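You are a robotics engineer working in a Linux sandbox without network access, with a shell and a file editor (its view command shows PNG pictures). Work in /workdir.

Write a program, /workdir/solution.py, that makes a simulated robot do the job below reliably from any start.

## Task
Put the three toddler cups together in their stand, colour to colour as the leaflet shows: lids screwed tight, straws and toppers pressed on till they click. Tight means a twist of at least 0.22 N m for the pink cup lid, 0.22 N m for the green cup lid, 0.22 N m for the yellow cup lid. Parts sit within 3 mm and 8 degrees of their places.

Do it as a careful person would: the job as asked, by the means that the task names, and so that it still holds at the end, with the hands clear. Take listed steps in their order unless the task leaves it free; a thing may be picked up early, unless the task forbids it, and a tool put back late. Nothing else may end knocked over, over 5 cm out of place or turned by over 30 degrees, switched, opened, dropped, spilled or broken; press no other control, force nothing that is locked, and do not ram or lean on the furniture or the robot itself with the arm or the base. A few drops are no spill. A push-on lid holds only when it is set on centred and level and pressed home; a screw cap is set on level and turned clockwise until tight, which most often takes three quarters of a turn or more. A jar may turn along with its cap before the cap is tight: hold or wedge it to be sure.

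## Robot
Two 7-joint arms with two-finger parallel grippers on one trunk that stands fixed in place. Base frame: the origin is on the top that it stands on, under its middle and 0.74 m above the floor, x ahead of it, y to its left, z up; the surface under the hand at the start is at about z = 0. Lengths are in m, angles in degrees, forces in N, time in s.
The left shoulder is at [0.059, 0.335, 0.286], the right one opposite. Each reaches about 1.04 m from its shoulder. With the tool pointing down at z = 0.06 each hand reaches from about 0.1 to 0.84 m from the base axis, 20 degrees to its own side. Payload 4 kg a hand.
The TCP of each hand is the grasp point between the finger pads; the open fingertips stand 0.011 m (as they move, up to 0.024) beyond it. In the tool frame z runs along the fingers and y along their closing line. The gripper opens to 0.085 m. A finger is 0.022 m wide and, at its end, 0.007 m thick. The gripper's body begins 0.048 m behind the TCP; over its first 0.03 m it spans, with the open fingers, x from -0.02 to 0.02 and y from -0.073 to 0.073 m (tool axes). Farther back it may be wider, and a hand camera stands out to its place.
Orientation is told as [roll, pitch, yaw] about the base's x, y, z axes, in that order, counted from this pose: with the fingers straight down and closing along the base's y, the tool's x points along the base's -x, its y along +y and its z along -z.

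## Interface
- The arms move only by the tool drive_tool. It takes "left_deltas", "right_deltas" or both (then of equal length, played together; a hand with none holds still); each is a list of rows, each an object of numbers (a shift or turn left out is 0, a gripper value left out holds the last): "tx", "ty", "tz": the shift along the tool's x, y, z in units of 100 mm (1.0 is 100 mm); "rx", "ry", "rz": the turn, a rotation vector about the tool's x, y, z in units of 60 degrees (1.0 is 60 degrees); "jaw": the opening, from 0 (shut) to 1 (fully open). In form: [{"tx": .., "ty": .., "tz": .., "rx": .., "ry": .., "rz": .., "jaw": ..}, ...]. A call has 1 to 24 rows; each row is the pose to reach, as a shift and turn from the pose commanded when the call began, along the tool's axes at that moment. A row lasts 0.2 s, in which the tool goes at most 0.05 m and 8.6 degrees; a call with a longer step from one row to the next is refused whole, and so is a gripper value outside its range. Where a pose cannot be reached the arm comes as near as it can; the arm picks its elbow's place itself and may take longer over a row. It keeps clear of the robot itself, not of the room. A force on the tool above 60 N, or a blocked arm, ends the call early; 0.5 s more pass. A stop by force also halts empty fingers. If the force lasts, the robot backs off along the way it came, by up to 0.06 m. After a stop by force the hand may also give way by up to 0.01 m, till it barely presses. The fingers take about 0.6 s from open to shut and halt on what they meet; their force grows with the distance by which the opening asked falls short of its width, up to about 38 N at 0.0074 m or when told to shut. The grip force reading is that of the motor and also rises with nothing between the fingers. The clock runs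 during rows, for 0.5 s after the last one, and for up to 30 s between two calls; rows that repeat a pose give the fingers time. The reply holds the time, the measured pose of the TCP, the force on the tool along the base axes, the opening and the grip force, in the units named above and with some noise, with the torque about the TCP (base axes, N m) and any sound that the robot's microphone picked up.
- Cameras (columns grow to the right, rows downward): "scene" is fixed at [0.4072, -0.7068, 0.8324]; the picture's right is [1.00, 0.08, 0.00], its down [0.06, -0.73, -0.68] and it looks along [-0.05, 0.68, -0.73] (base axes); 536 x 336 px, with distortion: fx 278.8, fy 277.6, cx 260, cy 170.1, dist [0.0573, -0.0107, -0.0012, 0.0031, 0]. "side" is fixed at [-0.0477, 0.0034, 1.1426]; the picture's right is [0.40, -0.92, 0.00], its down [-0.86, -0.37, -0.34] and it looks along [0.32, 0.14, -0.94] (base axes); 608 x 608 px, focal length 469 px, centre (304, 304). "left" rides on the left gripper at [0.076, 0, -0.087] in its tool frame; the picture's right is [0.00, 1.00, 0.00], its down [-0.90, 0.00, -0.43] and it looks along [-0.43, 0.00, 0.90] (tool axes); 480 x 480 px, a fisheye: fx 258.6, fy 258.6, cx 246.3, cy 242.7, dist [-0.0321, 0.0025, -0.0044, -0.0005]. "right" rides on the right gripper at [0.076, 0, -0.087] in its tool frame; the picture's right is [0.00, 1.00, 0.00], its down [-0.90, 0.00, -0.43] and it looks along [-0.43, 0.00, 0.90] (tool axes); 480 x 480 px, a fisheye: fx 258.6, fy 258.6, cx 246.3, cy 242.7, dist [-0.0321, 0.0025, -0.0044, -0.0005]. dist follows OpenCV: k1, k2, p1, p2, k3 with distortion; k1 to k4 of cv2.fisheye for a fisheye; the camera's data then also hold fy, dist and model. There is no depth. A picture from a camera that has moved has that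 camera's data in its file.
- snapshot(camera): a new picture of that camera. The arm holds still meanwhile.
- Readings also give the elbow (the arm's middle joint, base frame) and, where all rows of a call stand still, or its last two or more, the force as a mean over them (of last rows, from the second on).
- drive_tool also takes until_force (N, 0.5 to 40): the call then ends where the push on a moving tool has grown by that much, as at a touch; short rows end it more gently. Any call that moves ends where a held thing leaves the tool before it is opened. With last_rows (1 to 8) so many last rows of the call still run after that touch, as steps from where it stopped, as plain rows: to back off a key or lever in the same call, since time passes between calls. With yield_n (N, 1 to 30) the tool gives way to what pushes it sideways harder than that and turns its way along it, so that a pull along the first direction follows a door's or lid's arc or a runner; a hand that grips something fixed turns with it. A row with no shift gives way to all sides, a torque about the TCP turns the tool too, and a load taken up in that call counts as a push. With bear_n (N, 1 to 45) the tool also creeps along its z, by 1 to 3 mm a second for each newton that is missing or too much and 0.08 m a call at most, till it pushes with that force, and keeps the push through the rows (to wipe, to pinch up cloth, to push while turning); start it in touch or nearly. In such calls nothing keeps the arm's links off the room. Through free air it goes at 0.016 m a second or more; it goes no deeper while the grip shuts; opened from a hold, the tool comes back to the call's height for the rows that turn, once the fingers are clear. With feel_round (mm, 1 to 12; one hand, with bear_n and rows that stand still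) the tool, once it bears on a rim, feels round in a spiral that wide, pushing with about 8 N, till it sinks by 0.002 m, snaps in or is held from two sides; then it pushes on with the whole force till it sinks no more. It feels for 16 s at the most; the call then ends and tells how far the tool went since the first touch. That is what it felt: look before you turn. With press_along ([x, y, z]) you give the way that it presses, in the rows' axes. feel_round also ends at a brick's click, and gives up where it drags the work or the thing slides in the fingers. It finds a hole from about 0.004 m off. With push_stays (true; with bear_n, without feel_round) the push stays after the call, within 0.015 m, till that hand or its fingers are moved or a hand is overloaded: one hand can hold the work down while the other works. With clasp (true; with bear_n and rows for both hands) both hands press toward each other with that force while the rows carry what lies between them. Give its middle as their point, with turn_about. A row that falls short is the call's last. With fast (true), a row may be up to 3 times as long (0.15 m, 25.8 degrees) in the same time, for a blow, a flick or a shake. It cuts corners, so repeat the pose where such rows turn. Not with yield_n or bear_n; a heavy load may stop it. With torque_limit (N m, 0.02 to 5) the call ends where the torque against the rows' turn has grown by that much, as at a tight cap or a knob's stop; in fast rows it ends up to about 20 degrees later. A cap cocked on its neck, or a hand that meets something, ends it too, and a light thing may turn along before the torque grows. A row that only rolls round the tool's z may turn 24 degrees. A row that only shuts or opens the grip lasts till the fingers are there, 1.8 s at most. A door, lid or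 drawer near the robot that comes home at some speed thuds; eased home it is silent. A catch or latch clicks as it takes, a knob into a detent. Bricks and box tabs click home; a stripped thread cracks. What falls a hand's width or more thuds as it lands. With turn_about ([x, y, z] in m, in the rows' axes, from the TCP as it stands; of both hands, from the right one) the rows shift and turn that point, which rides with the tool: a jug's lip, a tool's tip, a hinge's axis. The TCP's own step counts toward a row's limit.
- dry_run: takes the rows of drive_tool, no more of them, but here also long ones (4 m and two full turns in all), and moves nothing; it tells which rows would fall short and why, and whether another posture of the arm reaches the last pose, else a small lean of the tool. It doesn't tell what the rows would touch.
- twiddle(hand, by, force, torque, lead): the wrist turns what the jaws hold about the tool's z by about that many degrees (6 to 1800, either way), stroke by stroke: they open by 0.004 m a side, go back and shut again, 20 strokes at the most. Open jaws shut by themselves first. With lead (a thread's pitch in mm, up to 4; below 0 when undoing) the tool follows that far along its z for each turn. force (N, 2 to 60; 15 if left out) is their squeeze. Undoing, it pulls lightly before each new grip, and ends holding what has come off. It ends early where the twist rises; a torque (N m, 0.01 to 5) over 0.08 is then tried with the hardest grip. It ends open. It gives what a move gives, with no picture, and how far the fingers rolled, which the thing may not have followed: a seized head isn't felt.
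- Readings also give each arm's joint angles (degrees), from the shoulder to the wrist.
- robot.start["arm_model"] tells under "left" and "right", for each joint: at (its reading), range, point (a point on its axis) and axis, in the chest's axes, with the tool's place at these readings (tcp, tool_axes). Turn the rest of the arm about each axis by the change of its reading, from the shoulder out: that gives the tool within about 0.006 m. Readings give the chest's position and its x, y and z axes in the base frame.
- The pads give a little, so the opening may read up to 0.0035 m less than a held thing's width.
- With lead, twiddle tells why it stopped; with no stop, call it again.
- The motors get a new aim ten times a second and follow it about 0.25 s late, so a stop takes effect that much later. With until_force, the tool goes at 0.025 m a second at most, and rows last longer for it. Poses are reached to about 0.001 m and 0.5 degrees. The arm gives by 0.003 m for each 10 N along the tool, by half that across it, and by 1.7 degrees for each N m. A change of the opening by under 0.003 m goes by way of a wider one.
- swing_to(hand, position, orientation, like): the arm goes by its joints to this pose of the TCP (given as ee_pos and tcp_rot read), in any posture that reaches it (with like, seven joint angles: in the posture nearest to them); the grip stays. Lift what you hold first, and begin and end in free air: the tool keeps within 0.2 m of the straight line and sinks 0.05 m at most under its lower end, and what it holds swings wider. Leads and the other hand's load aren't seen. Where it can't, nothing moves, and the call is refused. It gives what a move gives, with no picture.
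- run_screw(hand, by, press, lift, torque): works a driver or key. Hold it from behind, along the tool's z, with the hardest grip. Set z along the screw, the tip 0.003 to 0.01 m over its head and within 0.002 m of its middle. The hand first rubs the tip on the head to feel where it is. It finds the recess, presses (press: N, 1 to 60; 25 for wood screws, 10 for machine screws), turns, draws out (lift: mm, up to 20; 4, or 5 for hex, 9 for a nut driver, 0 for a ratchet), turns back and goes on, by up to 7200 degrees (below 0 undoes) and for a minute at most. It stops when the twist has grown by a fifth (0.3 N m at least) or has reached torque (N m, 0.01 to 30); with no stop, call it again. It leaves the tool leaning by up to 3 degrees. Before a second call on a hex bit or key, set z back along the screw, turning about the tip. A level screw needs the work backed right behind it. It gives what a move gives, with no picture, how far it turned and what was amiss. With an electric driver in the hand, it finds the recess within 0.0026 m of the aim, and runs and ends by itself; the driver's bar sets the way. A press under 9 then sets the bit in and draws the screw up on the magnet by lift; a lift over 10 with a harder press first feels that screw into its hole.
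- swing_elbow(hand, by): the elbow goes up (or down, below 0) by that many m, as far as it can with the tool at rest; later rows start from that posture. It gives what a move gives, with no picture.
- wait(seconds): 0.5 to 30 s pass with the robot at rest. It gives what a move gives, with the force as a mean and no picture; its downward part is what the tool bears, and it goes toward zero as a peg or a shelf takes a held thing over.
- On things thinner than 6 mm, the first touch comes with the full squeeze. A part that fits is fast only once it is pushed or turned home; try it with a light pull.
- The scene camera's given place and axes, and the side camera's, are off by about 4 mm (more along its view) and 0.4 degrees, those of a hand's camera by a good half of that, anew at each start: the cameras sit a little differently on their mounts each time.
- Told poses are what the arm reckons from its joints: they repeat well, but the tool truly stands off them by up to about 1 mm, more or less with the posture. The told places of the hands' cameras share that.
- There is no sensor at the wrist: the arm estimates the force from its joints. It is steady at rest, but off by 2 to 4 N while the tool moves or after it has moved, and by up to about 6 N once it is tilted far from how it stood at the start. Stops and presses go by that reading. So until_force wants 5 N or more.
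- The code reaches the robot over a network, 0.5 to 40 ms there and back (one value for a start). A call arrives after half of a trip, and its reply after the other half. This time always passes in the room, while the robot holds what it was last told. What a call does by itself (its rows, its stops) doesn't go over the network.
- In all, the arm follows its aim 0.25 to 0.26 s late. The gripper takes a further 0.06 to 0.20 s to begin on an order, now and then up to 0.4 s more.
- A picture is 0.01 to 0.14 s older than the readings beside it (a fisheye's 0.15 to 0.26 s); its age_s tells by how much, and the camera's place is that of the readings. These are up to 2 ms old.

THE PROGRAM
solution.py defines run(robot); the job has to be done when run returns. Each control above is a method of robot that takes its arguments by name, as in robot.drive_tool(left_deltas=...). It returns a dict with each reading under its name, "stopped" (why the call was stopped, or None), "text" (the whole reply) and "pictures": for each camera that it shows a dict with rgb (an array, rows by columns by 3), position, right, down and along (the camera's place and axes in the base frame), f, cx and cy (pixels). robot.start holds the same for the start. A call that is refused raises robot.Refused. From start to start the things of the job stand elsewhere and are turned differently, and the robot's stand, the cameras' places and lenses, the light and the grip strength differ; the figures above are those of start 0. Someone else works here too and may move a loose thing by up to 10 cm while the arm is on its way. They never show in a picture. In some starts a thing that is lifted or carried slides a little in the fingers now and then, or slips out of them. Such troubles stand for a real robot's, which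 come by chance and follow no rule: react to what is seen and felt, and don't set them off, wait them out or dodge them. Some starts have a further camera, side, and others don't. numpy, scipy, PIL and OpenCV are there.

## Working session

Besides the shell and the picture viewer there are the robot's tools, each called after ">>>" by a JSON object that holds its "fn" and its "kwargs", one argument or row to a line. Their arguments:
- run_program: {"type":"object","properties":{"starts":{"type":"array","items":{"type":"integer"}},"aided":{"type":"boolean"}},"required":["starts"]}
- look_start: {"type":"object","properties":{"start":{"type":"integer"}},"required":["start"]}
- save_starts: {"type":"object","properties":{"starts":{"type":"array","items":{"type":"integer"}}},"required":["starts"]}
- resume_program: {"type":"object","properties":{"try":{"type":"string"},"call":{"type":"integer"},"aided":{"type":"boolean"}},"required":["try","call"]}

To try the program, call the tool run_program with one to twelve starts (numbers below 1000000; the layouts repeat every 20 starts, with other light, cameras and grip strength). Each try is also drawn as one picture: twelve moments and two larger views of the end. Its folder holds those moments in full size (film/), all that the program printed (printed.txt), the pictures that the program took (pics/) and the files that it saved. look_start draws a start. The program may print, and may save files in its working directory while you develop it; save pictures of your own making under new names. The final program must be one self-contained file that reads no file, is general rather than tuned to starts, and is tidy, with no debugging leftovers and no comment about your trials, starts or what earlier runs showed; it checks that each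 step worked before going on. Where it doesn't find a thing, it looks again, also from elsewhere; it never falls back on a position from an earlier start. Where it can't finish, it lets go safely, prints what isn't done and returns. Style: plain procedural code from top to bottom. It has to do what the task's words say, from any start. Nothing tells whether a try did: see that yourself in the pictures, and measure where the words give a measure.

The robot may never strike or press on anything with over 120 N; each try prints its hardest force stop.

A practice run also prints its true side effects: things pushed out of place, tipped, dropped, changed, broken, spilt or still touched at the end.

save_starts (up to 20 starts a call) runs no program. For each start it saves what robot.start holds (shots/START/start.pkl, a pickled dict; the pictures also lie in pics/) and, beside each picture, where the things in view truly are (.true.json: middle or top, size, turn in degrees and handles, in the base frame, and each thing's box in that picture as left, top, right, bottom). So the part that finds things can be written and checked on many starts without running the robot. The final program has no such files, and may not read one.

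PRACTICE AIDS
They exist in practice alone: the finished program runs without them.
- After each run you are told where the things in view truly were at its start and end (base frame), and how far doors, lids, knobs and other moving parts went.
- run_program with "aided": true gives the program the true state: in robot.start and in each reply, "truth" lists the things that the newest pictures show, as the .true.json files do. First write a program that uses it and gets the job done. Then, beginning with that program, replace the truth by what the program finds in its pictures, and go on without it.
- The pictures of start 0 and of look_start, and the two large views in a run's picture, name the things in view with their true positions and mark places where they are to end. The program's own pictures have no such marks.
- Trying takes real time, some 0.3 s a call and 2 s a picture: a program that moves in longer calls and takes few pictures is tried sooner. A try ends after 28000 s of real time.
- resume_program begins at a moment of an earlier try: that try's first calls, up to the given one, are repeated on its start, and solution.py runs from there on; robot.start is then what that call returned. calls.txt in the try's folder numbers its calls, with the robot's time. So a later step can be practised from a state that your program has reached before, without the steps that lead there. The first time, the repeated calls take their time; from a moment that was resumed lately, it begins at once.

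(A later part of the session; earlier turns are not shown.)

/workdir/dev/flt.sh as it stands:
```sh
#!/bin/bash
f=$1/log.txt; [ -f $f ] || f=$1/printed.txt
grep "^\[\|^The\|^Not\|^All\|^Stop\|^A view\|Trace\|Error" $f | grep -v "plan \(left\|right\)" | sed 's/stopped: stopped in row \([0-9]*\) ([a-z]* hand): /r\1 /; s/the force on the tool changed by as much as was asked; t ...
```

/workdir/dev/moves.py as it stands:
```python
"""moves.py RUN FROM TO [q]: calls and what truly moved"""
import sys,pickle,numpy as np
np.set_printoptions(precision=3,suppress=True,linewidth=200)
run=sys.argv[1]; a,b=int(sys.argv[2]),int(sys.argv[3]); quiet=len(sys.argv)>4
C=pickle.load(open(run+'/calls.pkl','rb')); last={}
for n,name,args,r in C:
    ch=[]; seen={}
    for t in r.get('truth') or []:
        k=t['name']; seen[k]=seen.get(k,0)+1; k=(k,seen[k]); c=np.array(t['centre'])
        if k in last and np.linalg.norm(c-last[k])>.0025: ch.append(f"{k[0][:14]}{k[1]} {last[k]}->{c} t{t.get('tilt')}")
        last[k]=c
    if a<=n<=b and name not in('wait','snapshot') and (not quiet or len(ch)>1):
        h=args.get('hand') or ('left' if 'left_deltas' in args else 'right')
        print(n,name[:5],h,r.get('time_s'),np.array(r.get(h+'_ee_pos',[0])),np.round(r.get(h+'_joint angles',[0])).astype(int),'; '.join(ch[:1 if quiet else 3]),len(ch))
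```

>>> {"fn": "run_program", "kwargs": {
  "starts": [201,206,209,213,215,216,218,219,208,203],
  "aided": true
}}

```text
start 201: the program ran to its end; ended at 1528 s after 986 calls; force stops 0; side effects: none; picture: runs/019_start201/film.png
truly, at the start (base frame, m): bamboo cup stand middle [0.262, 0.131, 0.013], turned 35.0 degrees; pink cup boot middle [0.453, 0.412, 0.021], turned -64.0 degrees; pink toddler cup middle [0.462, 0.5, 0.052], turned -11.0 degrees; straw seal middle [0.323, -0.057, 0.015], turned 91.0 degrees; green cup boot middle [0.253, 0.45, 0.021], turned 90.0 degrees; green toddler cup middle [0.562, 0.406, 0.048], turned -124.0 degrees; straw seal middle [0.435, -0.247, 0.019], turned 167.0 degrees; yellow cup boot middle [0.554, 0.493, 0.017], turned -79.0 degrees; yellow toddler cup middle [0.326, 0.369, 0.052], turned 60.0 degrees; straw seal middle [0.536, -0.322, 0.018], turned 112.0 degrees; pink cup lid middle [0.366, -0.33, 0.023], turned -117.0 degrees; pink drinking straw middle [0.578, -0.151, 0.026], turned 14.0 degrees; rabbit topper middle [0.312, 0.573, 0.032], turned 155.0 degrees; green cup lid middle [0.153, -0.342, 0.019], turned -95.0 degrees; green drinking straw middle [0.3, -0.443, 0.026], turned -7.0 degrees; frog topper middle [0.229, 0.29, 0.022], turned 101.0 degrees
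truly, at the end (base frame, m): bamboo cup stand middle [0.262, 0.132, 0.013], turned 35.0 degrees; pink cup boot middle [0.176, 0.078, 0.032], turned -48.0 degrees; pink toddler cup middle [0.176, 0.079, 0.066], turned -175.0 degrees; straw seal middle [0.175, 0.079, 0.079], turned 155.0 degrees; green cup boot middle [0.259, 0.136, 0.032], turned 8.0 degrees; green toddler cup middle [0.259, 0.136, 0.066], turned 55.0 degrees; straw seal middle [0.341, 0.192, 0.079], turned 115.0 degrees; yellow cup boot middle [0.341, 0.192, 0.032], turned 152.0 degrees; yellow toddler cup middle [0.341, 0.192, 0.066], turned -17.0 degrees; pink cup lid middle [0.176, 0.079, 0.12], turned 56.0 degrees; pink drinking straw middle [0.176, 0.079, 0.155], turned 73.0 degrees; rabbit topper middle [0.176, 0.079, 0.195], turned 50.0 degrees; green cup lid middle [0.259, 0.136, 0.12], turned -27.0 degrees; green drinking straw middle [0.259, 0.136, 0.155], turned 68.0 degrees; frog topper middle [0.259, 0.136, 0.188], turned 87.0 degrees; yellow cup lid middle [0.341, 0.192, 0.12], turned 69.0 degrees
[986 1528s] All three cups are together.

start 206: the program ran to its end; ended at 1403 s after 945 calls; force stops 0; side effects: none; picture: runs/019_start206/film.png
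truly, at the start (base frame, m): bamboo cup stand middle [0.338, 0.099, 0.013], turned -88.0 degrees; pink cup boot middle [0.342, 0.457, 0.021], turned -89.0 degrees; pink toddler cup middle [0.39, 0.303, 0.048], turned 117.0 degrees; straw seal middle [0.462, -0.202, 0.019], turned 76.0 degrees; green cup boot middle [0.228, 0.458, 0.021], turned -29.0 degrees; green toddler cup middle [0.588, 0.483, 0.048], turned 63.0 degrees; straw seal middle [0.149, -0.14, 0.015], turned 38.0 degrees; yellow cup boot middle [0.358, 0.553, 0.021], turned -90.0 degrees; yellow toddler cup middle [0.436, 0.403, 0.052], turned 79.0 degrees; straw seal middle [0.28, -0.132, 0.017], turned -179.0 degrees; pink cup lid middle [0.263, -0.361, 0.023], turned -174.0 degrees; pink drinking straw middle [0.557, -0.179, 0.026], turned -151.0 degrees; rabbit topper middle [0.342, 0.376, 0.032], turned -139.0 degrees; green cup lid middle [0.525, -0.429, 0.019], turned -178.0 degrees; green drinking straw middle [0.09, -0.244, 0.026], turned 179.0 degrees; frog topper middle [0.289, 0.293, 0.022], turned -43.0 degrees
truly, at the end (base frame, m): bamboo cup stand middle [0.339, 0.1, 0.013], turned -87.0 degrees; pink cup boot middle [0.339, 0.2, 0.032], turned -139.0 degrees; pink toddler cup middle [0.338, 0.2, 0.066], turned 27.0 degrees; straw seal middle [0.349, 0.001, 0.079], turned -14.0 degrees; green cup boot middle [0.344, 0.101, 0.032], turned -87.0 degrees; green toddler cup middle [0.344, 0.101, 0.066], turned -26.0 degrees; straw seal middle [0.338, 0.201, 0.079], turned 73.0 degrees; yellow cup boot middle [0.349, 0.001, 0.032], turned 128.0 degrees; yellow toddler cup middle [0.349, 0.001, 0.066], turned -54.0 degrees; straw seal middle [0.345, 0.101, 0.079], turned 61.0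 degrees; pink cup lid middle [0.338, 0.2, 0.12], turned -82.0 degrees; pink drinking straw middle [0.338, 0.2, 0.155], turned -106.0 degrees; rabbit topper middle [0.338, 0.2, 0.195], turned -155.0 degrees; green cup lid middle [0.344, 0.101, 0.12], turned -6.0 degrees; green drinking straw middle [0.344, 0.101, 0.155], turned 179.0 degrees; frog topper middle [0.344, 0.101, 0.188], turned -74.0 degrees
[945 1403s] All three cups are together.

start 209: the program ran to its end; ended at 1515 s after 1008 calls; force stops 0; side effects: none; picture: runs/019_start209/film.png
truly, at the start (base frame, m): bamboo cup stand middle [0.308, 0.145, 0.013], turned -91.0 degrees; pink cup boot middle [0.304, 0.551, 0.021], turned 65.0 degrees; pink toddler cup middle [0.429, 0.422, 0.052], turned 86.0 degrees; straw seal middle [0.222, -0.267, 0.019], turned 96.0 degrees; green cup boot middle [0.21, 0.614, 0.021], turned -147.0 degrees; green toddler cup middle [0.518, 0.425, 0.048], turned 18.0 degrees; straw seal middle [0.449, -0.263, 0.017], turned 70.0 degrees; yellow cup boot middle [0.309, 0.436, 0.021], turned -74.0 degrees; yellow toddler cup middle [0.428, 0.599, 0.052], turned -89.0 degrees; straw seal middle [0.521, -0.166, 0.015], turned 133.0 degrees; pink cup lid middle [0.34, -0.253, 0.023], turned -81.0 degrees; pink drinking straw middle [0.245, -0.044, 0.026], turned -46.0 degrees; rabbit topper middle [0.101, 0.582, 0.028], turned 74.0 degrees; green cup lid middle [0.293, -0.142, 0.023], turned -91.0 degrees; green drinking straw middle [0.363, -0.053, 0.026], turned -96.0 degrees; frog topper middle [0.401, 0.543, 0.026], turned -163.0 degrees
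truly, at the end (base frame, m): bamboo cup stand middle [0.308, 0.145, 0.013], turned -91.0 degrees; pink cup boot middle [0.314, 0.245, 0.032], turned 44.0 degrees; pink toddler cup middle [0.314, 0.245, 0.066], turned -19.0 degrees; straw seal middle [0.314, 0.145, 0.079], turned 33.0 degrees; green cup boot middle [0.313, 0.145, 0.032], turned 142.0 degrees; green toddler cup middle [0.313, 0.145, 0.066], turned -146.0 degrees; straw seal middle [0.311, 0.045, 0.079], turned 126.0 degrees; yellow cup boot middle [0.31, 0.045, 0.032], turned -143.0 degrees; yellow toddler cup middle [0.31, 0.045, 0.066], turned 103.0 degrees; straw seal middle [0.314, 0.245, 0.079], turned -134.0 degrees; pink cup lid middle [0.314, 0.245, 0.12], turned -17.0 degrees; pink drinking straw middle [0.314, 0.245, 0.155], turned -1.0 degrees; rabbit topper middle [0.314, 0.245, 0.195], turned 89.0 degrees; green cup lid middle [0.313, 0.145, 0.12], turned 35.0 degrees; green drinking straw middle [0.313, 0.145, 0.155], turned -81.0 degrees; frog topper middle [0.313, 0.145, 0.188], turned 131.0 degrees
[1008 1516s] All three cups are together.

start 213: the program ran to its end; ended at 1468 s after 979 calls; force stops 0; side effects: none; picture: runs/019_start213/film.png
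truly, at the start (base frame, m): bamboo cup stand middle [0.317, -0.089, 0.013], turned -87.0 degrees; pink cup boot middle [0.295, 0.232, 0.021], turned -149.0 degrees; pink toddler cup middle [0.432, 0.228, 0.052], turned 125.0 degrees; straw seal middle [0.485, -0.408, 0.018], turned 81.0 degrees; green cup boot middle [0.133, 0.088, 0.017], turned 10.0 degrees; green toddler cup middle [0.3, 0.406, 0.052], turned 62.0 degrees; straw seal middle [0.123, -0.517, 0.017], turned 111.0 degrees; yellow cup boot middle [0.522, 0.332, 0.017], turned 147.0 degrees; yellow toddler cup middle [0.384, 0.326, 0.052], turned 162.0 degrees; straw seal middle [0.387, -0.36, 0.019], turned -156.0 degrees; pink cup lid middle [0.26, -0.4, 0.023], turned 94.0 degrees; pink drinking straw middle [0.129, -0.101, 0.026], turned -170.0 degrees; rabbit topper middle [0.158, 0.387, 0.032], turned -167.0 degrees; green cup lid middle [0.281, -0.318, 0.023], turned 103.0 degrees; green drinking straw middle [0.161, -0.354, 0.03], turned -2.0 degrees; frog topper middle [0.271, 0.333, 0.026], turned 64.0 degrees
truly, at the end (base frame, m): bamboo cup stand middle [0.317, -0.089, 0.013], turned -87.0 degrees; pink cup boot middle [0.318, 0.012, 0.032], turned 171.0 degrees; pink toddler cup middle [0.317, 0.012, 0.066], turned 22.0 degrees; straw seal middle [0.321, -0.088, 0.079], turned 163.0 degrees; green cup boot middle [0.321, -0.089, 0.032], turned -29.0 degrees; green toddler cup middle [0.321, -0.088, 0.066], turned -41.0 degrees; yellow cup boot middle [0.327, -0.189, 0.032], turned 61.0 degrees; yellow toddler cup middle [0.328, -0.189, 0.066], turned 27.0 degrees; straw seal middle [0.328, -0.189, 0.079], turned 145.0 degrees; pink cup lid middle [0.317, 0.012, 0.12], turned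 -109.0 degrees; pink drinking straw middle [0.317, 0.012, 0.155], turned -141.0 degrees; rabbit topper middle [0.317, 0.012, 0.195], turned -122.0 degrees; green cup lid middle [0.321, -0.088, 0.12], turned -161.0 degrees; green drinking straw middle [0.321, -0.089, 0.155], turned -32.0 degrees; frog topper middle [0.321, -0.089, 0.188], turned 64.0 degrees; yellow cup lid middle [0.328, -0.189, 0.12], turned 60.0 degrees
[979 1468s] All three cups are together.

start 215: the program ran to its end; ended at 1449 s after 1013 calls; force stops 0; side effects: none; picture: runs/019_start215/film.png
truly, at the start (base frame, m): bamboo cup stand middle [0.286, -0.05, 0.013], turned -93.0 degrees; pink cup boot middle [0.526, 0.351, 0.017], turned -1.0 degrees; pink toddler cup middle [0.422, 0.218, 0.052], turned -179.0 degrees; straw seal middle [0.18, -0.157, 0.015], turned 177.0 degrees; green cup boot middle [0.147, 0.034, 0.017], turned -152.0 degrees; green toddler cup middle [0.285, 0.31, 0.052], turned 118.0 degrees; straw seal middle [0.381, -0.385, 0.019], turned -6.0 degrees; yellow cup boot middle [0.328, 0.418, 0.021], turned -161.0 degrees; yellow toddler cup middle [0.302, 0.151, 0.048], turned -100.0 degrees; straw seal middle [0.209, -0.584, 0.015], turned -56.0 degrees; pink cup lid middle [0.307, -0.409, 0.023], turned -173.0 degrees; pink drinking straw middle [0.496, -0.588, 0.026], turned 61.0 degrees; rabbit topper middle [0.224, 0.206, 0.032], turned -154.0 degrees; green cup lid middle [0.368, -0.509, 0.023], turned 168.0 degrees; green drinking straw middle [0.239, -0.471, 0.03], turned 171.0 degrees; frog topper middle [0.166, 0.402, 0.026], turned -117.0 degrees
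truly, at the end (base frame, m): bamboo cup stand middle [0.286, -0.05, 0.013], turned -93.0 degrees; pink cup boot middle [0.296, 0.051, 0.032], turned -19.0 degrees; pink toddler cup middle [0.296, 0.051, 0.066], turned 71.0 degrees; straw seal middle [0.291, -0.048, 0.079], turned 177.0 degrees; green cup boot middle [0.291, -0.05, 0.032], turned 170.0 degrees; green toddler cup middle [0.291, -0.049, 0.066], turned -1.0 degrees; straw seal middle [0.287, -0.151, 0.079], turned -33.0 degrees; yellow cup boot middle [0.286, -0.151, 0.032], turned 154.0 degrees; yellow toddler cup middle [0.287, -0.151, 0.066], turned 154.0 degrees; straw seal middle [0.296, 0.051, 0.079], turned 143.0 degrees; pink cup lid middle [0.296, 0.051, 0.12], turned -8.0 degrees; pink drinking straw middle [0.296, 0.051, 0.155], turned 151.0 degrees; rabbit topper middle [0.296, 0.051, 0.195], turned -169.0 degrees; green cup lid middle [0.291, -0.049, 0.12], turned -21.0 degrees; green drinking straw middle [0.291, -0.049, 0.155], turned -159.0 degrees; frog topper middle [0.291, -0.049, 0.188], turned -102.0 degrees
[1013 1449s] All three cups are together.

start 216: the program ran to its end; ended at 1949 s after 1297 calls; force stops 0; side effects: none; picture: runs/019_start216/film.png
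truly, at the start (base frame, m): bamboo cup stand middle [0.318, 0.1, 0.013], turned -82.0 degrees; pink cup boot middle [0.469, 0.462, 0.021], turned -156.0 degrees; pink toddler cup middle [0.571, 0.365, 0.048], turned -160.0 degrees; straw seal middle [0.223, -0.386, 0.022], turned -34.0 degrees; green cup boot middle [0.309, 0.369, 0.021], turned 123.0 degrees; green toddler cup middle [0.231, 0.462, 0.052], turned 94.0 degrees; straw seal middle [0.389, -0.426, 0.016], turned 176.0 degrees; yellow cup boot middle [0.452, 0.567, 0.021], turned -34.0 degrees; yellow toddler cup middle [0.406, 0.36, 0.052], turned -130.0 degrees; straw seal middle [0.314, -0.433, 0.015], turned 93.0 degrees; pink cup lid middle [0.228, -0.302, 0.023], turned -145.0 degrees; pink drinking straw middle [0.601, -0.218, 0.026], turned 155.0 degrees; rabbit topper middle [0.146, 0.451, 0.028], turned 112.0 degrees; green cup lid middle [0.225, -0.211, 0.023], turned 168.0 degrees; green drinking straw middle [0.507, -0.33, 0.03], turned -91.0 degrees; frog topper middle [0.165, 0.576, 0.022], turned -156.0 degrees
truly, at the end (base frame, m): bamboo cup stand middle [0.318, 0.1, 0.013], turned -82.0 degrees; pink cup boot middle [0.309, 0.2, 0.032], turned -156.0 degrees; pink toddler cup middle [0.31, 0.2, 0.066], turned 37.0 degrees; straw seal middle [0.336, 0.002, 0.079], turned 120.0 degrees; green cup boot middle [0.323, 0.1, 0.032], turned 69.0 degrees; green toddler cup middle [0.323, 0.1, 0.066], turned -13.0 degrees; straw seal middle [0.31, 0.201, 0.079], turned 150.0 degrees; yellow cup boot middle [0.337, 0.002, 0.032], turned -122.0 degrees; yellow toddler cup middle [0.336, 0.002, 0.066], turned 96.0 degrees; straw seal middle [0.323, 0.101, 0.079], turned 161.0 degrees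; pink cup lid middle [0.31, 0.2, 0.12], turned -79.0 degrees; pink drinking straw middle [0.31, 0.2, 0.155], turned -146.0 degrees; green cup lid middle [0.323, 0.1, 0.12], turned -61.0 degrees; green drinking straw middle [0.323, 0.101, 0.155], turned -31.0 degrees; frog topper middle [0.323, 0.101, 0.188], turned -39.0 degrees; yellow cup lid middle [0.336, 0.002, 0.12], turned 39.0 degrees
[882 1302s] green topper: the fingers missed it
[977 1441s] green topper: there is no way to take hold of it
[1036 1544s] green topper: there is no way to take hold of it
[1093 1635s] green topper: there is no way to take hold of it
[1145 1720s] green topper: there is no way to take hold of it
[1214 1830s] green topper: stopped (left hand): the held thing left the tool; the commanded pose is now the measured one
[1297 1949s] All three cups are together.

start 218: the program ran to its end; ended at 1406 s after 966 calls; force stops 0; side effects: none; picture: runs/019_start218/film.png
truly, at the start (base frame, m): bamboo cup stand middle [0.327, 0.106, 0.013], turned -91.0 degrees; pink cup boot middle [0.275, 0.448, 0.021], turned 22.0 degrees; pink toddler cup middle [0.587, 0.37, 0.048], turned 131.0 degrees; straw seal middle [0.224, 0.002, 0.015], turned -173.0 degrees; green cup boot middle [0.358, 0.377, 0.021], turned -90.0 degrees; green toddler cup middle [0.48, 0.552, 0.052], turned 125.0 degrees; straw seal middle [0.548, -0.392, 0.015], turned 178.0 degrees; yellow cup boot middle [0.329, 0.566, 0.021], turned -19.0 degrees; yellow toddler cup middle [0.158, 0.262, 0.048], turned 44.0 degrees; straw seal middle [0.35, -0.119, 0.017], turned 0.0 degrees; pink cup lid middle [0.378, -0.243, 0.023], turned 119.0 degrees; pink drinking straw middle [0.149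, 0.006, 0.026], turned 72.0 degrees; rabbit topper middle [0.208, 0.526, 0.032], turned -62.0 degrees; green cup lid middle [0.163, -0.153, 0.019], turned -158.0 degrees; green drinking straw middle [0.235, -0.142, 0.03], turned -66.0 degrees; frog topper middle [0.173, 0.385, 0.022], turned 69.0 degrees
truly, at the end (base frame, m): bamboo cup stand middle [0.326, 0.107, 0.013], turned -91.0 degrees; pink cup boot middle [0.331, 0.207, 0.032], turned -12.0 degrees; pink toddler cup middle [0.331, 0.207, 0.066], turned -34.0 degrees; straw seal middle [0.332, 0.107, 0.079], turned 156.0 degrees; green cup boot middle [0.332, 0.106, 0.032], turned -162.0 degrees; green toddler cup middle [0.332, 0.107, 0.066], turned -9.0 degrees; straw seal middle [0.33, 0.008, 0.079], turned -104.0 degrees; yellow cup boot middle [0.33, 0.007, 0.032], turned -117.0 degrees; yellow toddler cup middle [0.33, 0.008, 0.066], turned -30.0 degrees; straw seal middle [0.331, 0.207, 0.079], turned 143.0 degrees; pink cup lid middle [0.331, 0.207, 0.12], turned -57.0 degrees; pink drinking straw middle [0.331, 0.207, 0.155], turned 116.0 degrees; rabbit topper middle [0.331, 0.207, 0.195], turned -62.0 degrees; green cup lid middle [0.332, 0.107, 0.12], turned -15.0 degrees; green drinking straw middle [0.332, 0.107, 0.155], turned -36.0 degrees; frog topper middle [0.332, 0.107, 0.188], turned 84.0 degrees
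[966 1406s] All three cups are together.

start 219: the program ran to its end; ended at 1763 s after 1114 calls; force stops 0; side effects: none; picture: runs/019_start219/film.png
truly, at the start (base frame, m): bamboo cup stand middle [0.274, -0.08, 0.013], turned -86.0 degrees; pink cup boot middle [0.218, 0.343, 0.021], turned 23.0 degrees; pink toddler cup middle [0.521, 0.234, 0.048], turned 123.0 degrees; straw seal middle [0.138, -0.44, 0.017], turned -115.0 degrees; green cup boot middle [0.251, 0.214, 0.021], turned -170.0 degrees; green toddler cup middle [0.405, 0.317, 0.052], turned -76.0 degrees; straw seal middle [0.241, -0.56, 0.017], turned -170.0 degrees; yellow cup boot middle [0.319, 0.353, 0.021], turned -65.0 degrees; yellow toddler cup middle [0.533, 0.399, 0.048], turned -135.0 degrees; straw seal middle [0.458, -0.311, 0.021], turned -16.0 degrees; pink cup lid middle [0.34, -0.503, 0.023], turned -82.0 degrees; pink drinking straw middle [0.386, -0.317, 0.03], turned 11.0 degrees; rabbit topper middle [0.094, 0.199, 0.028], turned -66.0 degrees; green cup lid middle [0.126, -0.217, 0.019], turned -66.0 degrees; green drinking straw middle [0.556, -0.54, 0.026], turned 82.0 degrees; frog topper middle [0.202, 0.12, 0.022], turned 171.0 degrees
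truly, at the end (base frame, m): bamboo cup stand middle [0.274, -0.081, 0.013], turned -86.0 degrees; pink cup boot middle [0.273, 0.02, 0.032], turned 30.0 degrees; pink toddler cup middle [0.273, 0.021, 0.066], turned -23.0 degrees; green cup boot middle [0.278, -0.081, 0.032], turned 160.0 degrees; green toddler cup middle [0.525, 0.131, 0.029], turned -163.0 degrees; straw seal middle [0.273, 0.022, 0.079], turned 86.0 degrees; yellow cup boot middle [0.285, -0.181, 0.032], turned -151.0 degrees; yellow toddler cup middle [0.285, -0.181, 0.066], turned 76.0 degrees; straw seal middle [0.458, -0.311, 0.021], turned -16.0 degrees; pink cup lid middle [0.273, 0.021, 0.12], turned 152.0 degrees; pink drinking straw middle [0.273, 0.021, 0.155], turned 91.0 degrees; rabbit topper middle [0.273, 0.021, 0.195], turned -97.0 degrees; green cup lid middle [0.126, -0.217, 0.019], turned -66.0 degrees; green drinking straw middle [0.556, -0.54, 0.026], turned 82.0 degrees; frog topper middle [0.202, 0.12, 0.022], turned 171.0 degrees; yellow cup lid middle [0.285, -0.181, 0.12], turned 6.0 degrees
[235 389s] green cup: stopped (left hand): the held thing left the tool; the commanded pose is now the measured one
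[350 571s] green cup: it can't be found or reached
[397 651s] green cup: it can't be found or reached
[435 703s] green cup: it can't be found or reached
[473 764s] green cup: it can't be found or reached
[520 857s] green cup: it can't be found or reached
[558 911s] green cup: it can't be found or reached
[917 1495s] pink straw: it has slipped out of the fingers
[918 1496s] yellow straw: stopped (right hand): the held thing left the tool; the commanded pose is now the measured one
[1114 1763s] Not done: green cup, green seal, green lid, green straw, green topper

start 208: the program ran to its end; ended at 1487 s after 967 calls; force stops 0; side effects: none; picture: runs/019_start208/film.png
truly, at the start (base frame, m): bamboo cup stand middle [0.311, 0.153, 0.013], turned -87.0 degrees; pink cup boot middle [0.188, 0.263, 0.017], turned 55.0 degrees; pink toddler cup middle [0.373, 0.44, 0.052], turned 41.0 degrees; straw seal middle [0.482, -0.222, 0.019], turned 155.0 degrees; green cup boot middle [0.271, 0.429, 0.021], turned 103.0 degrees; green toddler cup middle [0.402, 0.574, 0.052], turned -160.0 degrees; straw seal middle [0.413, -0.215, 0.053], turned -90.0 degrees; yellow cup boot middle [0.3, 0.57, 0.021], turned -19.0 degrees; yellow toddler cup middle [0.538, 0.606, 0.048], turned 73.0 degrees; straw seal middle [0.173, -0.209, 0.019], turned 155.0 degrees; pink cup lid middle [0.075, -0.227, 0.019], turned -129.0 degrees; pink drinking straw middle [0.083, -0.054, 0.026], turned -104.0 degrees; rabbit topper middle [0.178, 0.465, 0.032], turned 47.0 degrees; green cup lid middle [0.358, -0.138, 0.023], turned -19.0 degrees; green drinking straw middle [0.314, -0.375, 0.026], turned 128.0 degrees; frog topper middle [0.521, 0.483, 0.022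], turned -59.0 degrees
truly, at the end (base frame, m): bamboo cup stand middle [0.312, 0.153, 0.013], turned -86.0 degrees; pink cup boot middle [0.311, 0.254, 0.032], turned 34.0 degrees; pink toddler cup middle [0.311, 0.255, 0.066], turned -62.0 degrees; straw seal middle [0.311, 0.254, 0.079], turned 81.0 degrees; green cup boot middle [0.317, 0.154, 0.032], turned 60.0 degrees; green toddler cup middle [0.317, 0.155, 0.066], turned 47.0 degrees; straw seal middle [0.324, 0.053, 0.079], turned -134.0 degrees; yellow cup boot middle [0.324, 0.054, 0.032], turned -162.0 degrees; yellow toddler cup middle [0.325, 0.054, 0.066], turned -135.0 degrees; pink cup lid middle [0.311, 0.255, 0.12], turned -46.0 degrees; pink drinking straw middle [0.311, 0.255, 0.155], turned -104.0 degrees; rabbit topper middle [0.311, 0.255, 0.195], turned 62.0 degrees; green cup lid middle [0.317, 0.155, 0.12], turned 108.0 degrees; green drinking straw middle [0.317, 0.155, 0.155], turned 126.0 degrees; frog topper middle [0.317, 0.155, 0.188], turned -115.0 degrees; yellow cup lid middle [0.325, 0.054, 0.12], turned 159.0 degrees
[967 1487s] All three cups are together.

start 203: the program ran to its end; ended at 1653 s after 1068 calls; force stops 0; side effects: none; picture: runs/019_start203/film.png
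truly, at the start (base frame, m): bamboo cup stand middle [0.242, -0.082, 0.013], turned -111.0 degrees; pink cup boot middle [0.308, 0.315, 0.021], turned -90.0 degrees; pink toddler cup middle [0.32, 0.138, 0.048], turned -27.0 degrees; straw seal middle [0.492, -0.365, 0.017], turned -87.0 degrees; green cup boot middle [0.308, 0.227, 0.021], turned -90.0 degrees; green toddler cup middle [0.385, 0.339, 0.052], turned 78.0 degrees; straw seal middle [0.435, -0.47, 0.019], turned -140.0 degrees; yellow cup boot middle [0.308, 0.403, 0.021], turned -90.0 degrees; yellow toddler cup middle [0.542, 0.262, 0.048], turned -149.0 degrees; straw seal middle [0.245, -0.407, 0.019], turned 29.0 degrees; pink cup lid middle [0.273, -0.506, 0.023], turned 159.0 degrees; pink drinking straw middle [0.118, -0.418, 0.026], turned 35.0 degrees; rabbit topper middle [0.057, 0.167, 0.028], turned 121.0 degrees; green cup lid middle [0.347, -0.32, 0.023], turned -42.0 degrees; green drinking straw middle [0.169, -0.293, 0.03], turned 26.0 degrees; frog topper middle [0.202, 0.285, 0.026], turned -134.0 degrees
truly, at the end (base frame, m): bamboo cup stand middle [0.24, -0.083, 0.013], turned -112.0 degrees; pink cup boot middle [0.282, 0.009, 0.032], turned -117.0 degrees; pink toddler cup middle [0.281, 0.009, 0.066], turned -102.0 degrees; straw seal middle [0.282, 0.01, 0.079], turned 132.0 degrees; green cup boot middle [0.245, -0.084, 0.032], turned -129.0 degrees; green toddler cup middle [0.246, -0.083, 0.066], turned -72.0 degrees; straw seal middle [0.208, -0.177, 0.079], turned 118.0 degrees; yellow cup boot middle [0.207, -0.177, 0.032], turned 175.0 degrees; yellow toddler cup middle [0.207, -0.177, 0.066], turned 75.0 degrees; straw seal middle [0.246, -0.084, 0.079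], turned -35.0 degrees; pink cup lid middle [0.281, 0.009, 0.12], turned -27.0 degrees; pink drinking straw middle [0.281, 0.009, 0.155], turned 34.0 degrees; rabbit topper middle [0.281, 0.009, 0.195], turned 90.0 degrees; green cup lid middle [0.246, -0.083, 0.12], turned 68.0 degrees; green drinking straw middle [0.246, -0.083, 0.155], turned 42.0 degrees; frog topper middle [0.246, -0.083, 0.188], turned -164.0 degrees
[151 285s] yellow boot: stopped (left hand): the held thing left the tool; the commanded pose is now the measured one
[1068 1653s] All three cups are together.
```

```bash
cd /workdir
bash dev/flt.sh runs/019_start219 200 | sed -n '/FIT green cup try 1/,/FIT green cup try 5/p' | head -90
```

```text
[218 368s] === FIT green cup try 1 (array([0.4046, 0.3167, 0.051 ]), array([0., 0., 1.]))
[218 368s] route left 0.02 False 2 cpu 0.1
[222 372s] measure 1 score 0.92 [0.4048 0.3157 0.051 ] err [-0.2 -1.3 -1. ] tilt 0.0/0
[222 372s] route left 0.02 False 2 cpu 0.1
[226 376s] measure 2 score 0.89 [0.4049 0.3157 0.051 ] err [-0.1 -1.3 -1. ] tilt 0.0/0
[232 383s] gripped left 0.0512 39.2 F [-0.7, 0.0, -0.2]
[233 386s] route left 0.02 False 3 cpu 0.4
[235 389s]   cmd swing_to left {} stopped: stopped (left hand): the held thing left the tool;  [] pos [0.2717, 0.0367, 0.3733] F [0.1, 1.2, -0.4] 
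[235 389s] PRINT green cup: stopped (left hand): the held thing left the tool; 
[235 389s] === FIT yellow cup try 1 (array([0.5325, 0.3983, 0.047 ]), array([0., 0., 1.]))
[235 389s] --- SURVEY
[273 439s] stand True [  0.2798  -0.0808 273.9494]
[273 439s] stock cpu 24 [  0.2798  -0.0808 273.9494] gcup:MISSING ycup:0.81t0 pseal:0.69t74 gseal:0.57t80 yseal:0.43t79 plid:0.88t0 glid:0.92t0 ylid:0.94t0 pstraw:0.81t0 gstraw:0.82t0 ystraw:0.75t0 pt
[278 475s] measure 1 score 0.81 [0.5321 0.3984 0.047 ] err [-0.9 -0.6 -1. ] tilt 0.0/0
[281 478s] measure 2 score 0.81 [0.5322 0.3985 0.047 ] err [-0.8 -0.5 -1. ] tilt 0.0/0
[287 486s] gripped left 0.052 39.5 F [-0.8, -1.1, 1.0]
[288 488s] route left 0.02 False 4 cpu 0.6
[294 498s] in hand w 0.0520  [0. 0. 0.] 0.0 err [-0.4 -0.7 -1.2] tilt 0.1/0
[294 498s] stand True [  0.2794  -0.0801 273.9038]
[294 498s] stack yellow boot True score 0.70 [ 0.2861 -0.1803  0.014 ] off ring [-0.2 -0.4] err [ 0.1 -0.3 -1.2] tilt 0.0/0
[294 498s] seat True [ 0.2861 -0.1803  0.018 ] err [ 0.1 -0.3 -1.2] tilt 0.0/0
[294 498s] route left 0.02 False 2 cpu 0.1
[298 502s] in hand w 0.0520  [0. 0. 0.] 0.0 err [ 0.6 -0.4 -0.8] tilt 0.1/0
[298 502s] stand True [  0.28    -0.08   273.8652]
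[298 502s] stack yellow boot True score 0.68 [ 0.2861 -0.1802  0.014 ] off ring [-0.7 -0.4] err [ 0.1 -0.2 -1.2] tilt 0.0/0
[298 502s] seat True [ 0.2861 -0.1802  0.018 ] err [ 0.1 -0.2 -1.2] tilt 0.0/0
[307 518s]    left {'until_force': 7} r16 TOUCH [] pos [0.2828, -0.1785, 0.0976] F [0.8, 1.0, 1.1] 
[307 518s] insert True foot [ 0.2859 -0.1801  0.0182] F [0.8, 1.0, 1.1]
[311 521s] stack yellow cup True score 0.76 [ 0.2858 -0.1799  0.018 ] off ring [-0.9 -0.2] err [-0.2  0.1 -1. ] tilt 0.0/0
[311 521s] === FIT green cup try 2 None
[311 521s] --- SURVEY
[312 523s] route left 0.02 False 2 cpu 0.1
[350 571s] stand True [  0.2796  -0.0806 273.9017]
[350 571s] stock cpu 3 [  0.2796  -0.0806 273.9017] gcup:MISSING pseal:0.69t74 gseal:0.57t80 yseal:0.43t79 plid:0.88t0 glid:0.92t0 ylid:0.94t0 pstraw:0.81t0 gstraw:0.82t0 ystraw:0.75t0 ptopper:0.76t0 
[350 571s] PRINT green cup: it can't be found or reached
[350 571s] === FIT green cup try 3 None
[350 571s] --- SURVEY
[388 618s] stand True [  0.2801  -0.081  273.9054]
[388 618s] --- INSPECT yellow seal 0.3961276429230697
[397 651s] measure 3 score 0.61 [ 0.1381 -0.4402  0.0157] err [ 0.1 -0.2 -1.3] tilt 78.6/79
[397 651s] inspected 0.6062141481223255 [ 0.1381 -0.4402  0.0157] err [ 0.1 -0.2 -1.3] tilt 78.6/79
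[397 651s] stock cpu 21 [  0.2801  -0.081  273.9054] gcup:MISSING pseal:0.66t75 gseal:0.55t79 yseal:0.61t79 plid:0.87t0 glid:0.91t0 ylid:0.94t0 pstraw:0.81t0 gstraw:0.83t0 ystraw:0.77t0 ptopper:0.76t0
[397 651s] PRINT green cup: it can't be found or reached
[397 651s] === FIT green cup try 4 None
[397 651s] --- SURVEY
[435 703s] stand True [  0.2795  -0.0804 273.882 ]
[435 703s] stock cpu 16 [  0.2795  -0.0804 273.882 ] gcup:MISSING pseal:0.69t74 gseal:0.48t79 yseal:0.44t76 plid:0.89t0 glid:0.91t0 ylid:0.94t0 pstraw:0.81t0 gstraw:0.83t0 ystraw:0.78t0 ptopper:0.76t0
[435 703s] PRINT green cup: it can't be found or reached
[435 703s] === FIT green cup try 5 None
```

View /workdir/runs/019_start219/film.png

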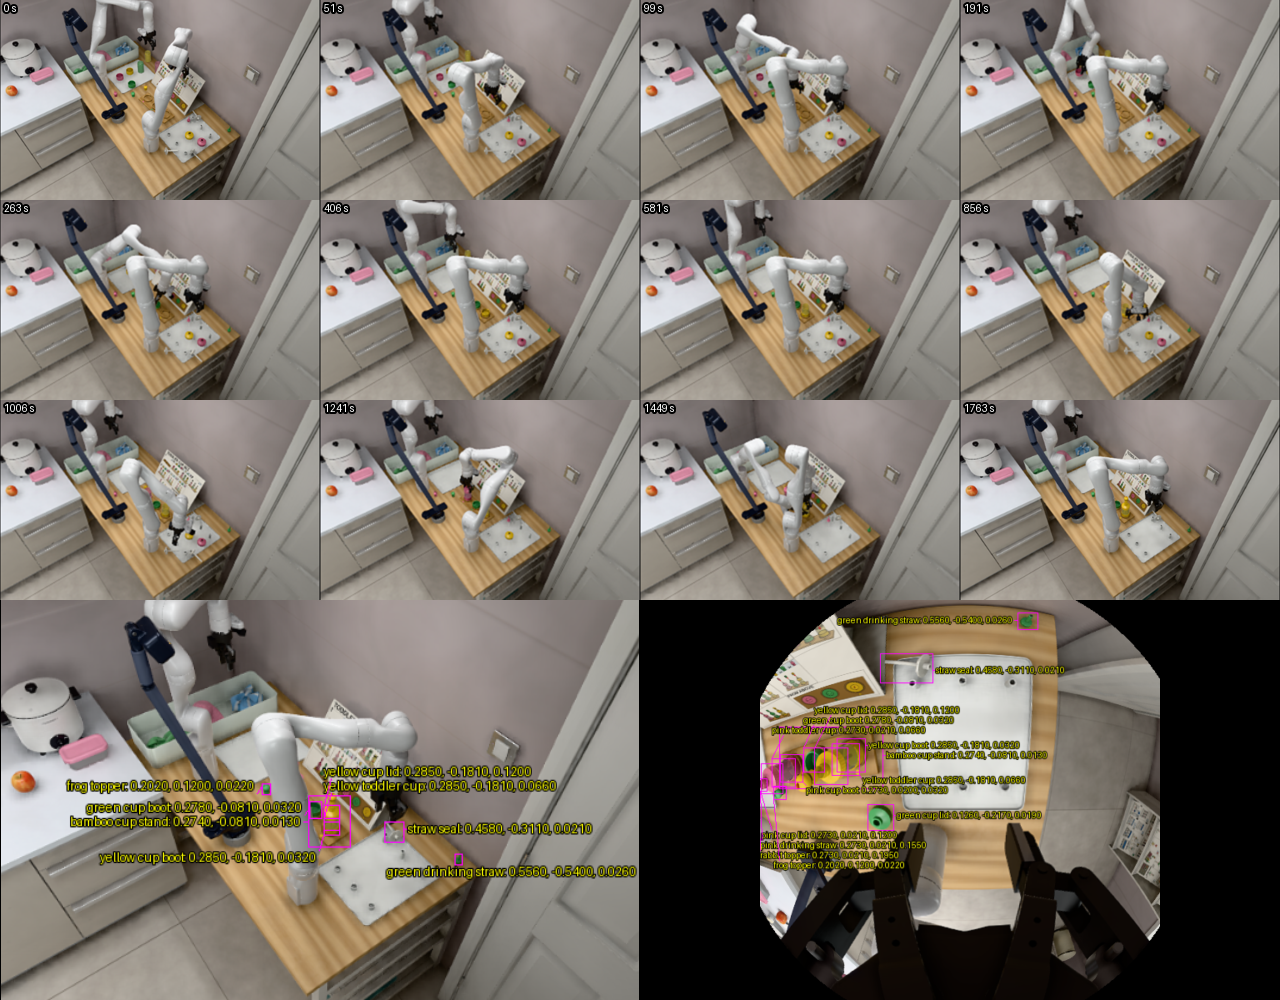

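```bash
cd /workdir; python3 dev/moves.py runs/019_start219 231 240 2>&1 | cut -c1-220 | head -30; bash dev/flt.sh runs/019_start219 190 | sed -n '/FIT pink straw try 1/,/FIT pink topper try 1/p' | grep -v "route\|stand True\|seat True" | head -50
```

```text
231 drive left 381.6 [0.406 0.315 0.08 ] [  4  27   2 123  -1  30 -91]  0
232 drive left 383.3 [0.406 0.315 0.08 ] [  4  27   2 123  -1  30 -91]  0
233 drive left 385.8 [0.405 0.316 0.131] [  4  20   3 120  -1  40 -91] green toddler 1 [0.406 0.317 0.052]->[0.405 0.318 0.102] t0 1
234 swing left 387.3 [0.404 0.317 0.161] [  4  16   3 118  -1  46 -91] green toddler 1 [0.405 0.318 0.102]->[0.404 0.319 0.133] t0 1
235 swing left 389.3 [0.272 0.037 0.373] [ 23  -8 -17 106 -18  64 -77] green toddler 1 [0.404 0.319 0.133]->[0.526 0.131 0.029] t90 1
236 drive left 390.8 [0.273 0.037 0.372] [ 23  -8 -17 106 -18  64 -76]  0
237 swing left 398.9 [0.209 0.54  0.27 ] [-51  -4   4 118   0  66  70]  0
240 swing left 401.8 [0.348 0.54  0.269] [-35   9   1 104   0  67  51]  0
[895 1461s] === FIT pink straw try 1 (array([ 0.3858, -0.3174,  0.0298]), array([0., 0., 1.]))
[902 1476s] measure 1 score 0.91 [ 0.3852 -0.3173  0.0298] err [-0.8 -0.3 -0.2] tilt 0.0/0
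[905 1478s] measure 2 score 0.87 [ 0.3854 -0.3173  0.0298] err [-0.6 -0.3 -0.2] tilt 0.0/0
[912 1486s] gripped right 0.0081 39.7 F [0.6, 1.2, -0.8]
[915 1494s]   cmd swing_to right {} stopped: None ['heard: thud'] pos [0.2188, -0.0328, 0.1907] F [1.2, 0.9, 0.2] 
[917 1495s] PRINT pink straw: it has slipped out of the fingers
[917 1495s] === FIT yellow straw try 1 (array([ 0.1672, -0.1379,  0.0258]), array([0., 0., 1.]))
[917 1495s] --- SURVEY
[918 1496s]   cmd swing_to right {} stopped: stopped (right hand): the held thing left the tool;  [] pos [0.219, -0.0329, 0.1908] F [0.6, 1.4, 0.0] 
[918 1496s] PRINT yellow straw: stopped (right hand): the held thing left the tool; 
[918 1496s] === FIT yellow straw try 2 (array([ 0.1672, -0.1379,  0.0258]), array([0., 0., 1.]))
[918 1496s] --- SURVEY
[958 1546s] stock cpu 17 [  0.2795  -0.0811 273.7787] gcup:MISSING gseal:0.52t80 glid:0.91t0 pstraw:0.78t0 gstraw:0.82t0 ystraw:0.74t0 ptopper:0.75t0 gtopper:0.85t0 ytopper:0.82t0
[964 1575s] measure 1 score 0.93 [ 0.1667 -0.1369  0.0258] no truth
[967 1577s] measure 2 score 0.83 [ 0.1667 -0.1369  0.0258] no truth
[972 1584s] gripped left 0.0081 40.1 F [-1.8, 0.6, 1.1]
[977 1590s] in hand w 0.0081  [0. 0. 0.] 0.0 no truth
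[977 1590s] stack yellow lid True score 0.84 [ 0.2834 -0.1803  0.101 ] off ring [-2.4  0.1] no truth
[981 1594s] in hand w 0.0081  [0. 0. 0.] 0.0 no truth
[981 1594s] stack yellow lid True score 0.81 [ 0.2835 -0.1803  0.101 ] off ring [-2.4 -0. ] no truth
[987 1603s]    left {'until_force': 7} r19 TOUCH ['heard: snap'] pos [0.2831, -0.1803, 0.1727] F [-1.2, -0.2, 1.6] 
[987 1603s] insert True foot [ 0.2832 -0.1805  0.1289] F [-1.2, -0.2, 1.6]
[993 1608s] stack yellow straw True score 0.73 [ 0.2832 -0.1803  0.129 ] off ring [-2.7 -0. ] no truth
[993 1608s] === FIT pink straw try 2 (array([ 0.2302, -0.0399,  0.0398]), array([0., 0., 1.]))
[998 1616s] measure 1 score 0.84 [ 0.2293 -0.0389  0.0398] err [-0.7  0.1 -0.2] tilt 0.0/0
[1002 1621s] measure 2 score 0.82 [ 0.2291 -0.0387  0.0398] err [-0.9  0.3 -0.2] tilt 0.0/0
[1009 1630s] gripped left 0.0081 40.0 F [-2.1, 0.8, 0.9]
[1014 1637s] in hand w 0.0081  [0. 0. 0.] 0.0 err [ 0.2  0.2 -0.3] tilt 0.2/0
[1014 1637s] stack pink lid True score 0.74 [0.2723 0.0212 0.101 ] off ring [-0.1  1.7] err [-0.7  0.2 -1. ] tilt 0.0/0
[1018 1640s] in hand w 0.0081  [0. 0. 0.] 0.0 err [-0.4  0.5 -0.2] tilt 0.1/0
[1018 1640s] stack pink lid True score 0.80 [0.2723 0.0212 0.101 ] off ring [-0.1  1.6] err [-0.7  0.2 -1. ] tilt 0.0/0
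[1026 1650s]    left {'until_force': 7} r18 TOUCH ['heard: snap'] pos [0.2723, 0.0214, 0.1726] F [-1.1, 0.2, 1.5] 
[1026 1650s] insert True foot [0.2724 0.0211 0.1287] F [-1.1, 0.2, 1.5]
[1032 1656s] stack pink straw True score 0.82 [0.2724 0.0211 0.129 ] off ring [-0.1  1.6] err [-0.6  0.1 -0.1] tilt 0.0/0
[1032 1656s] === FIT pink topper try 1 (array([0.093 , 0.1989, 0.02  ]), array([0., 0., 1.]))
```

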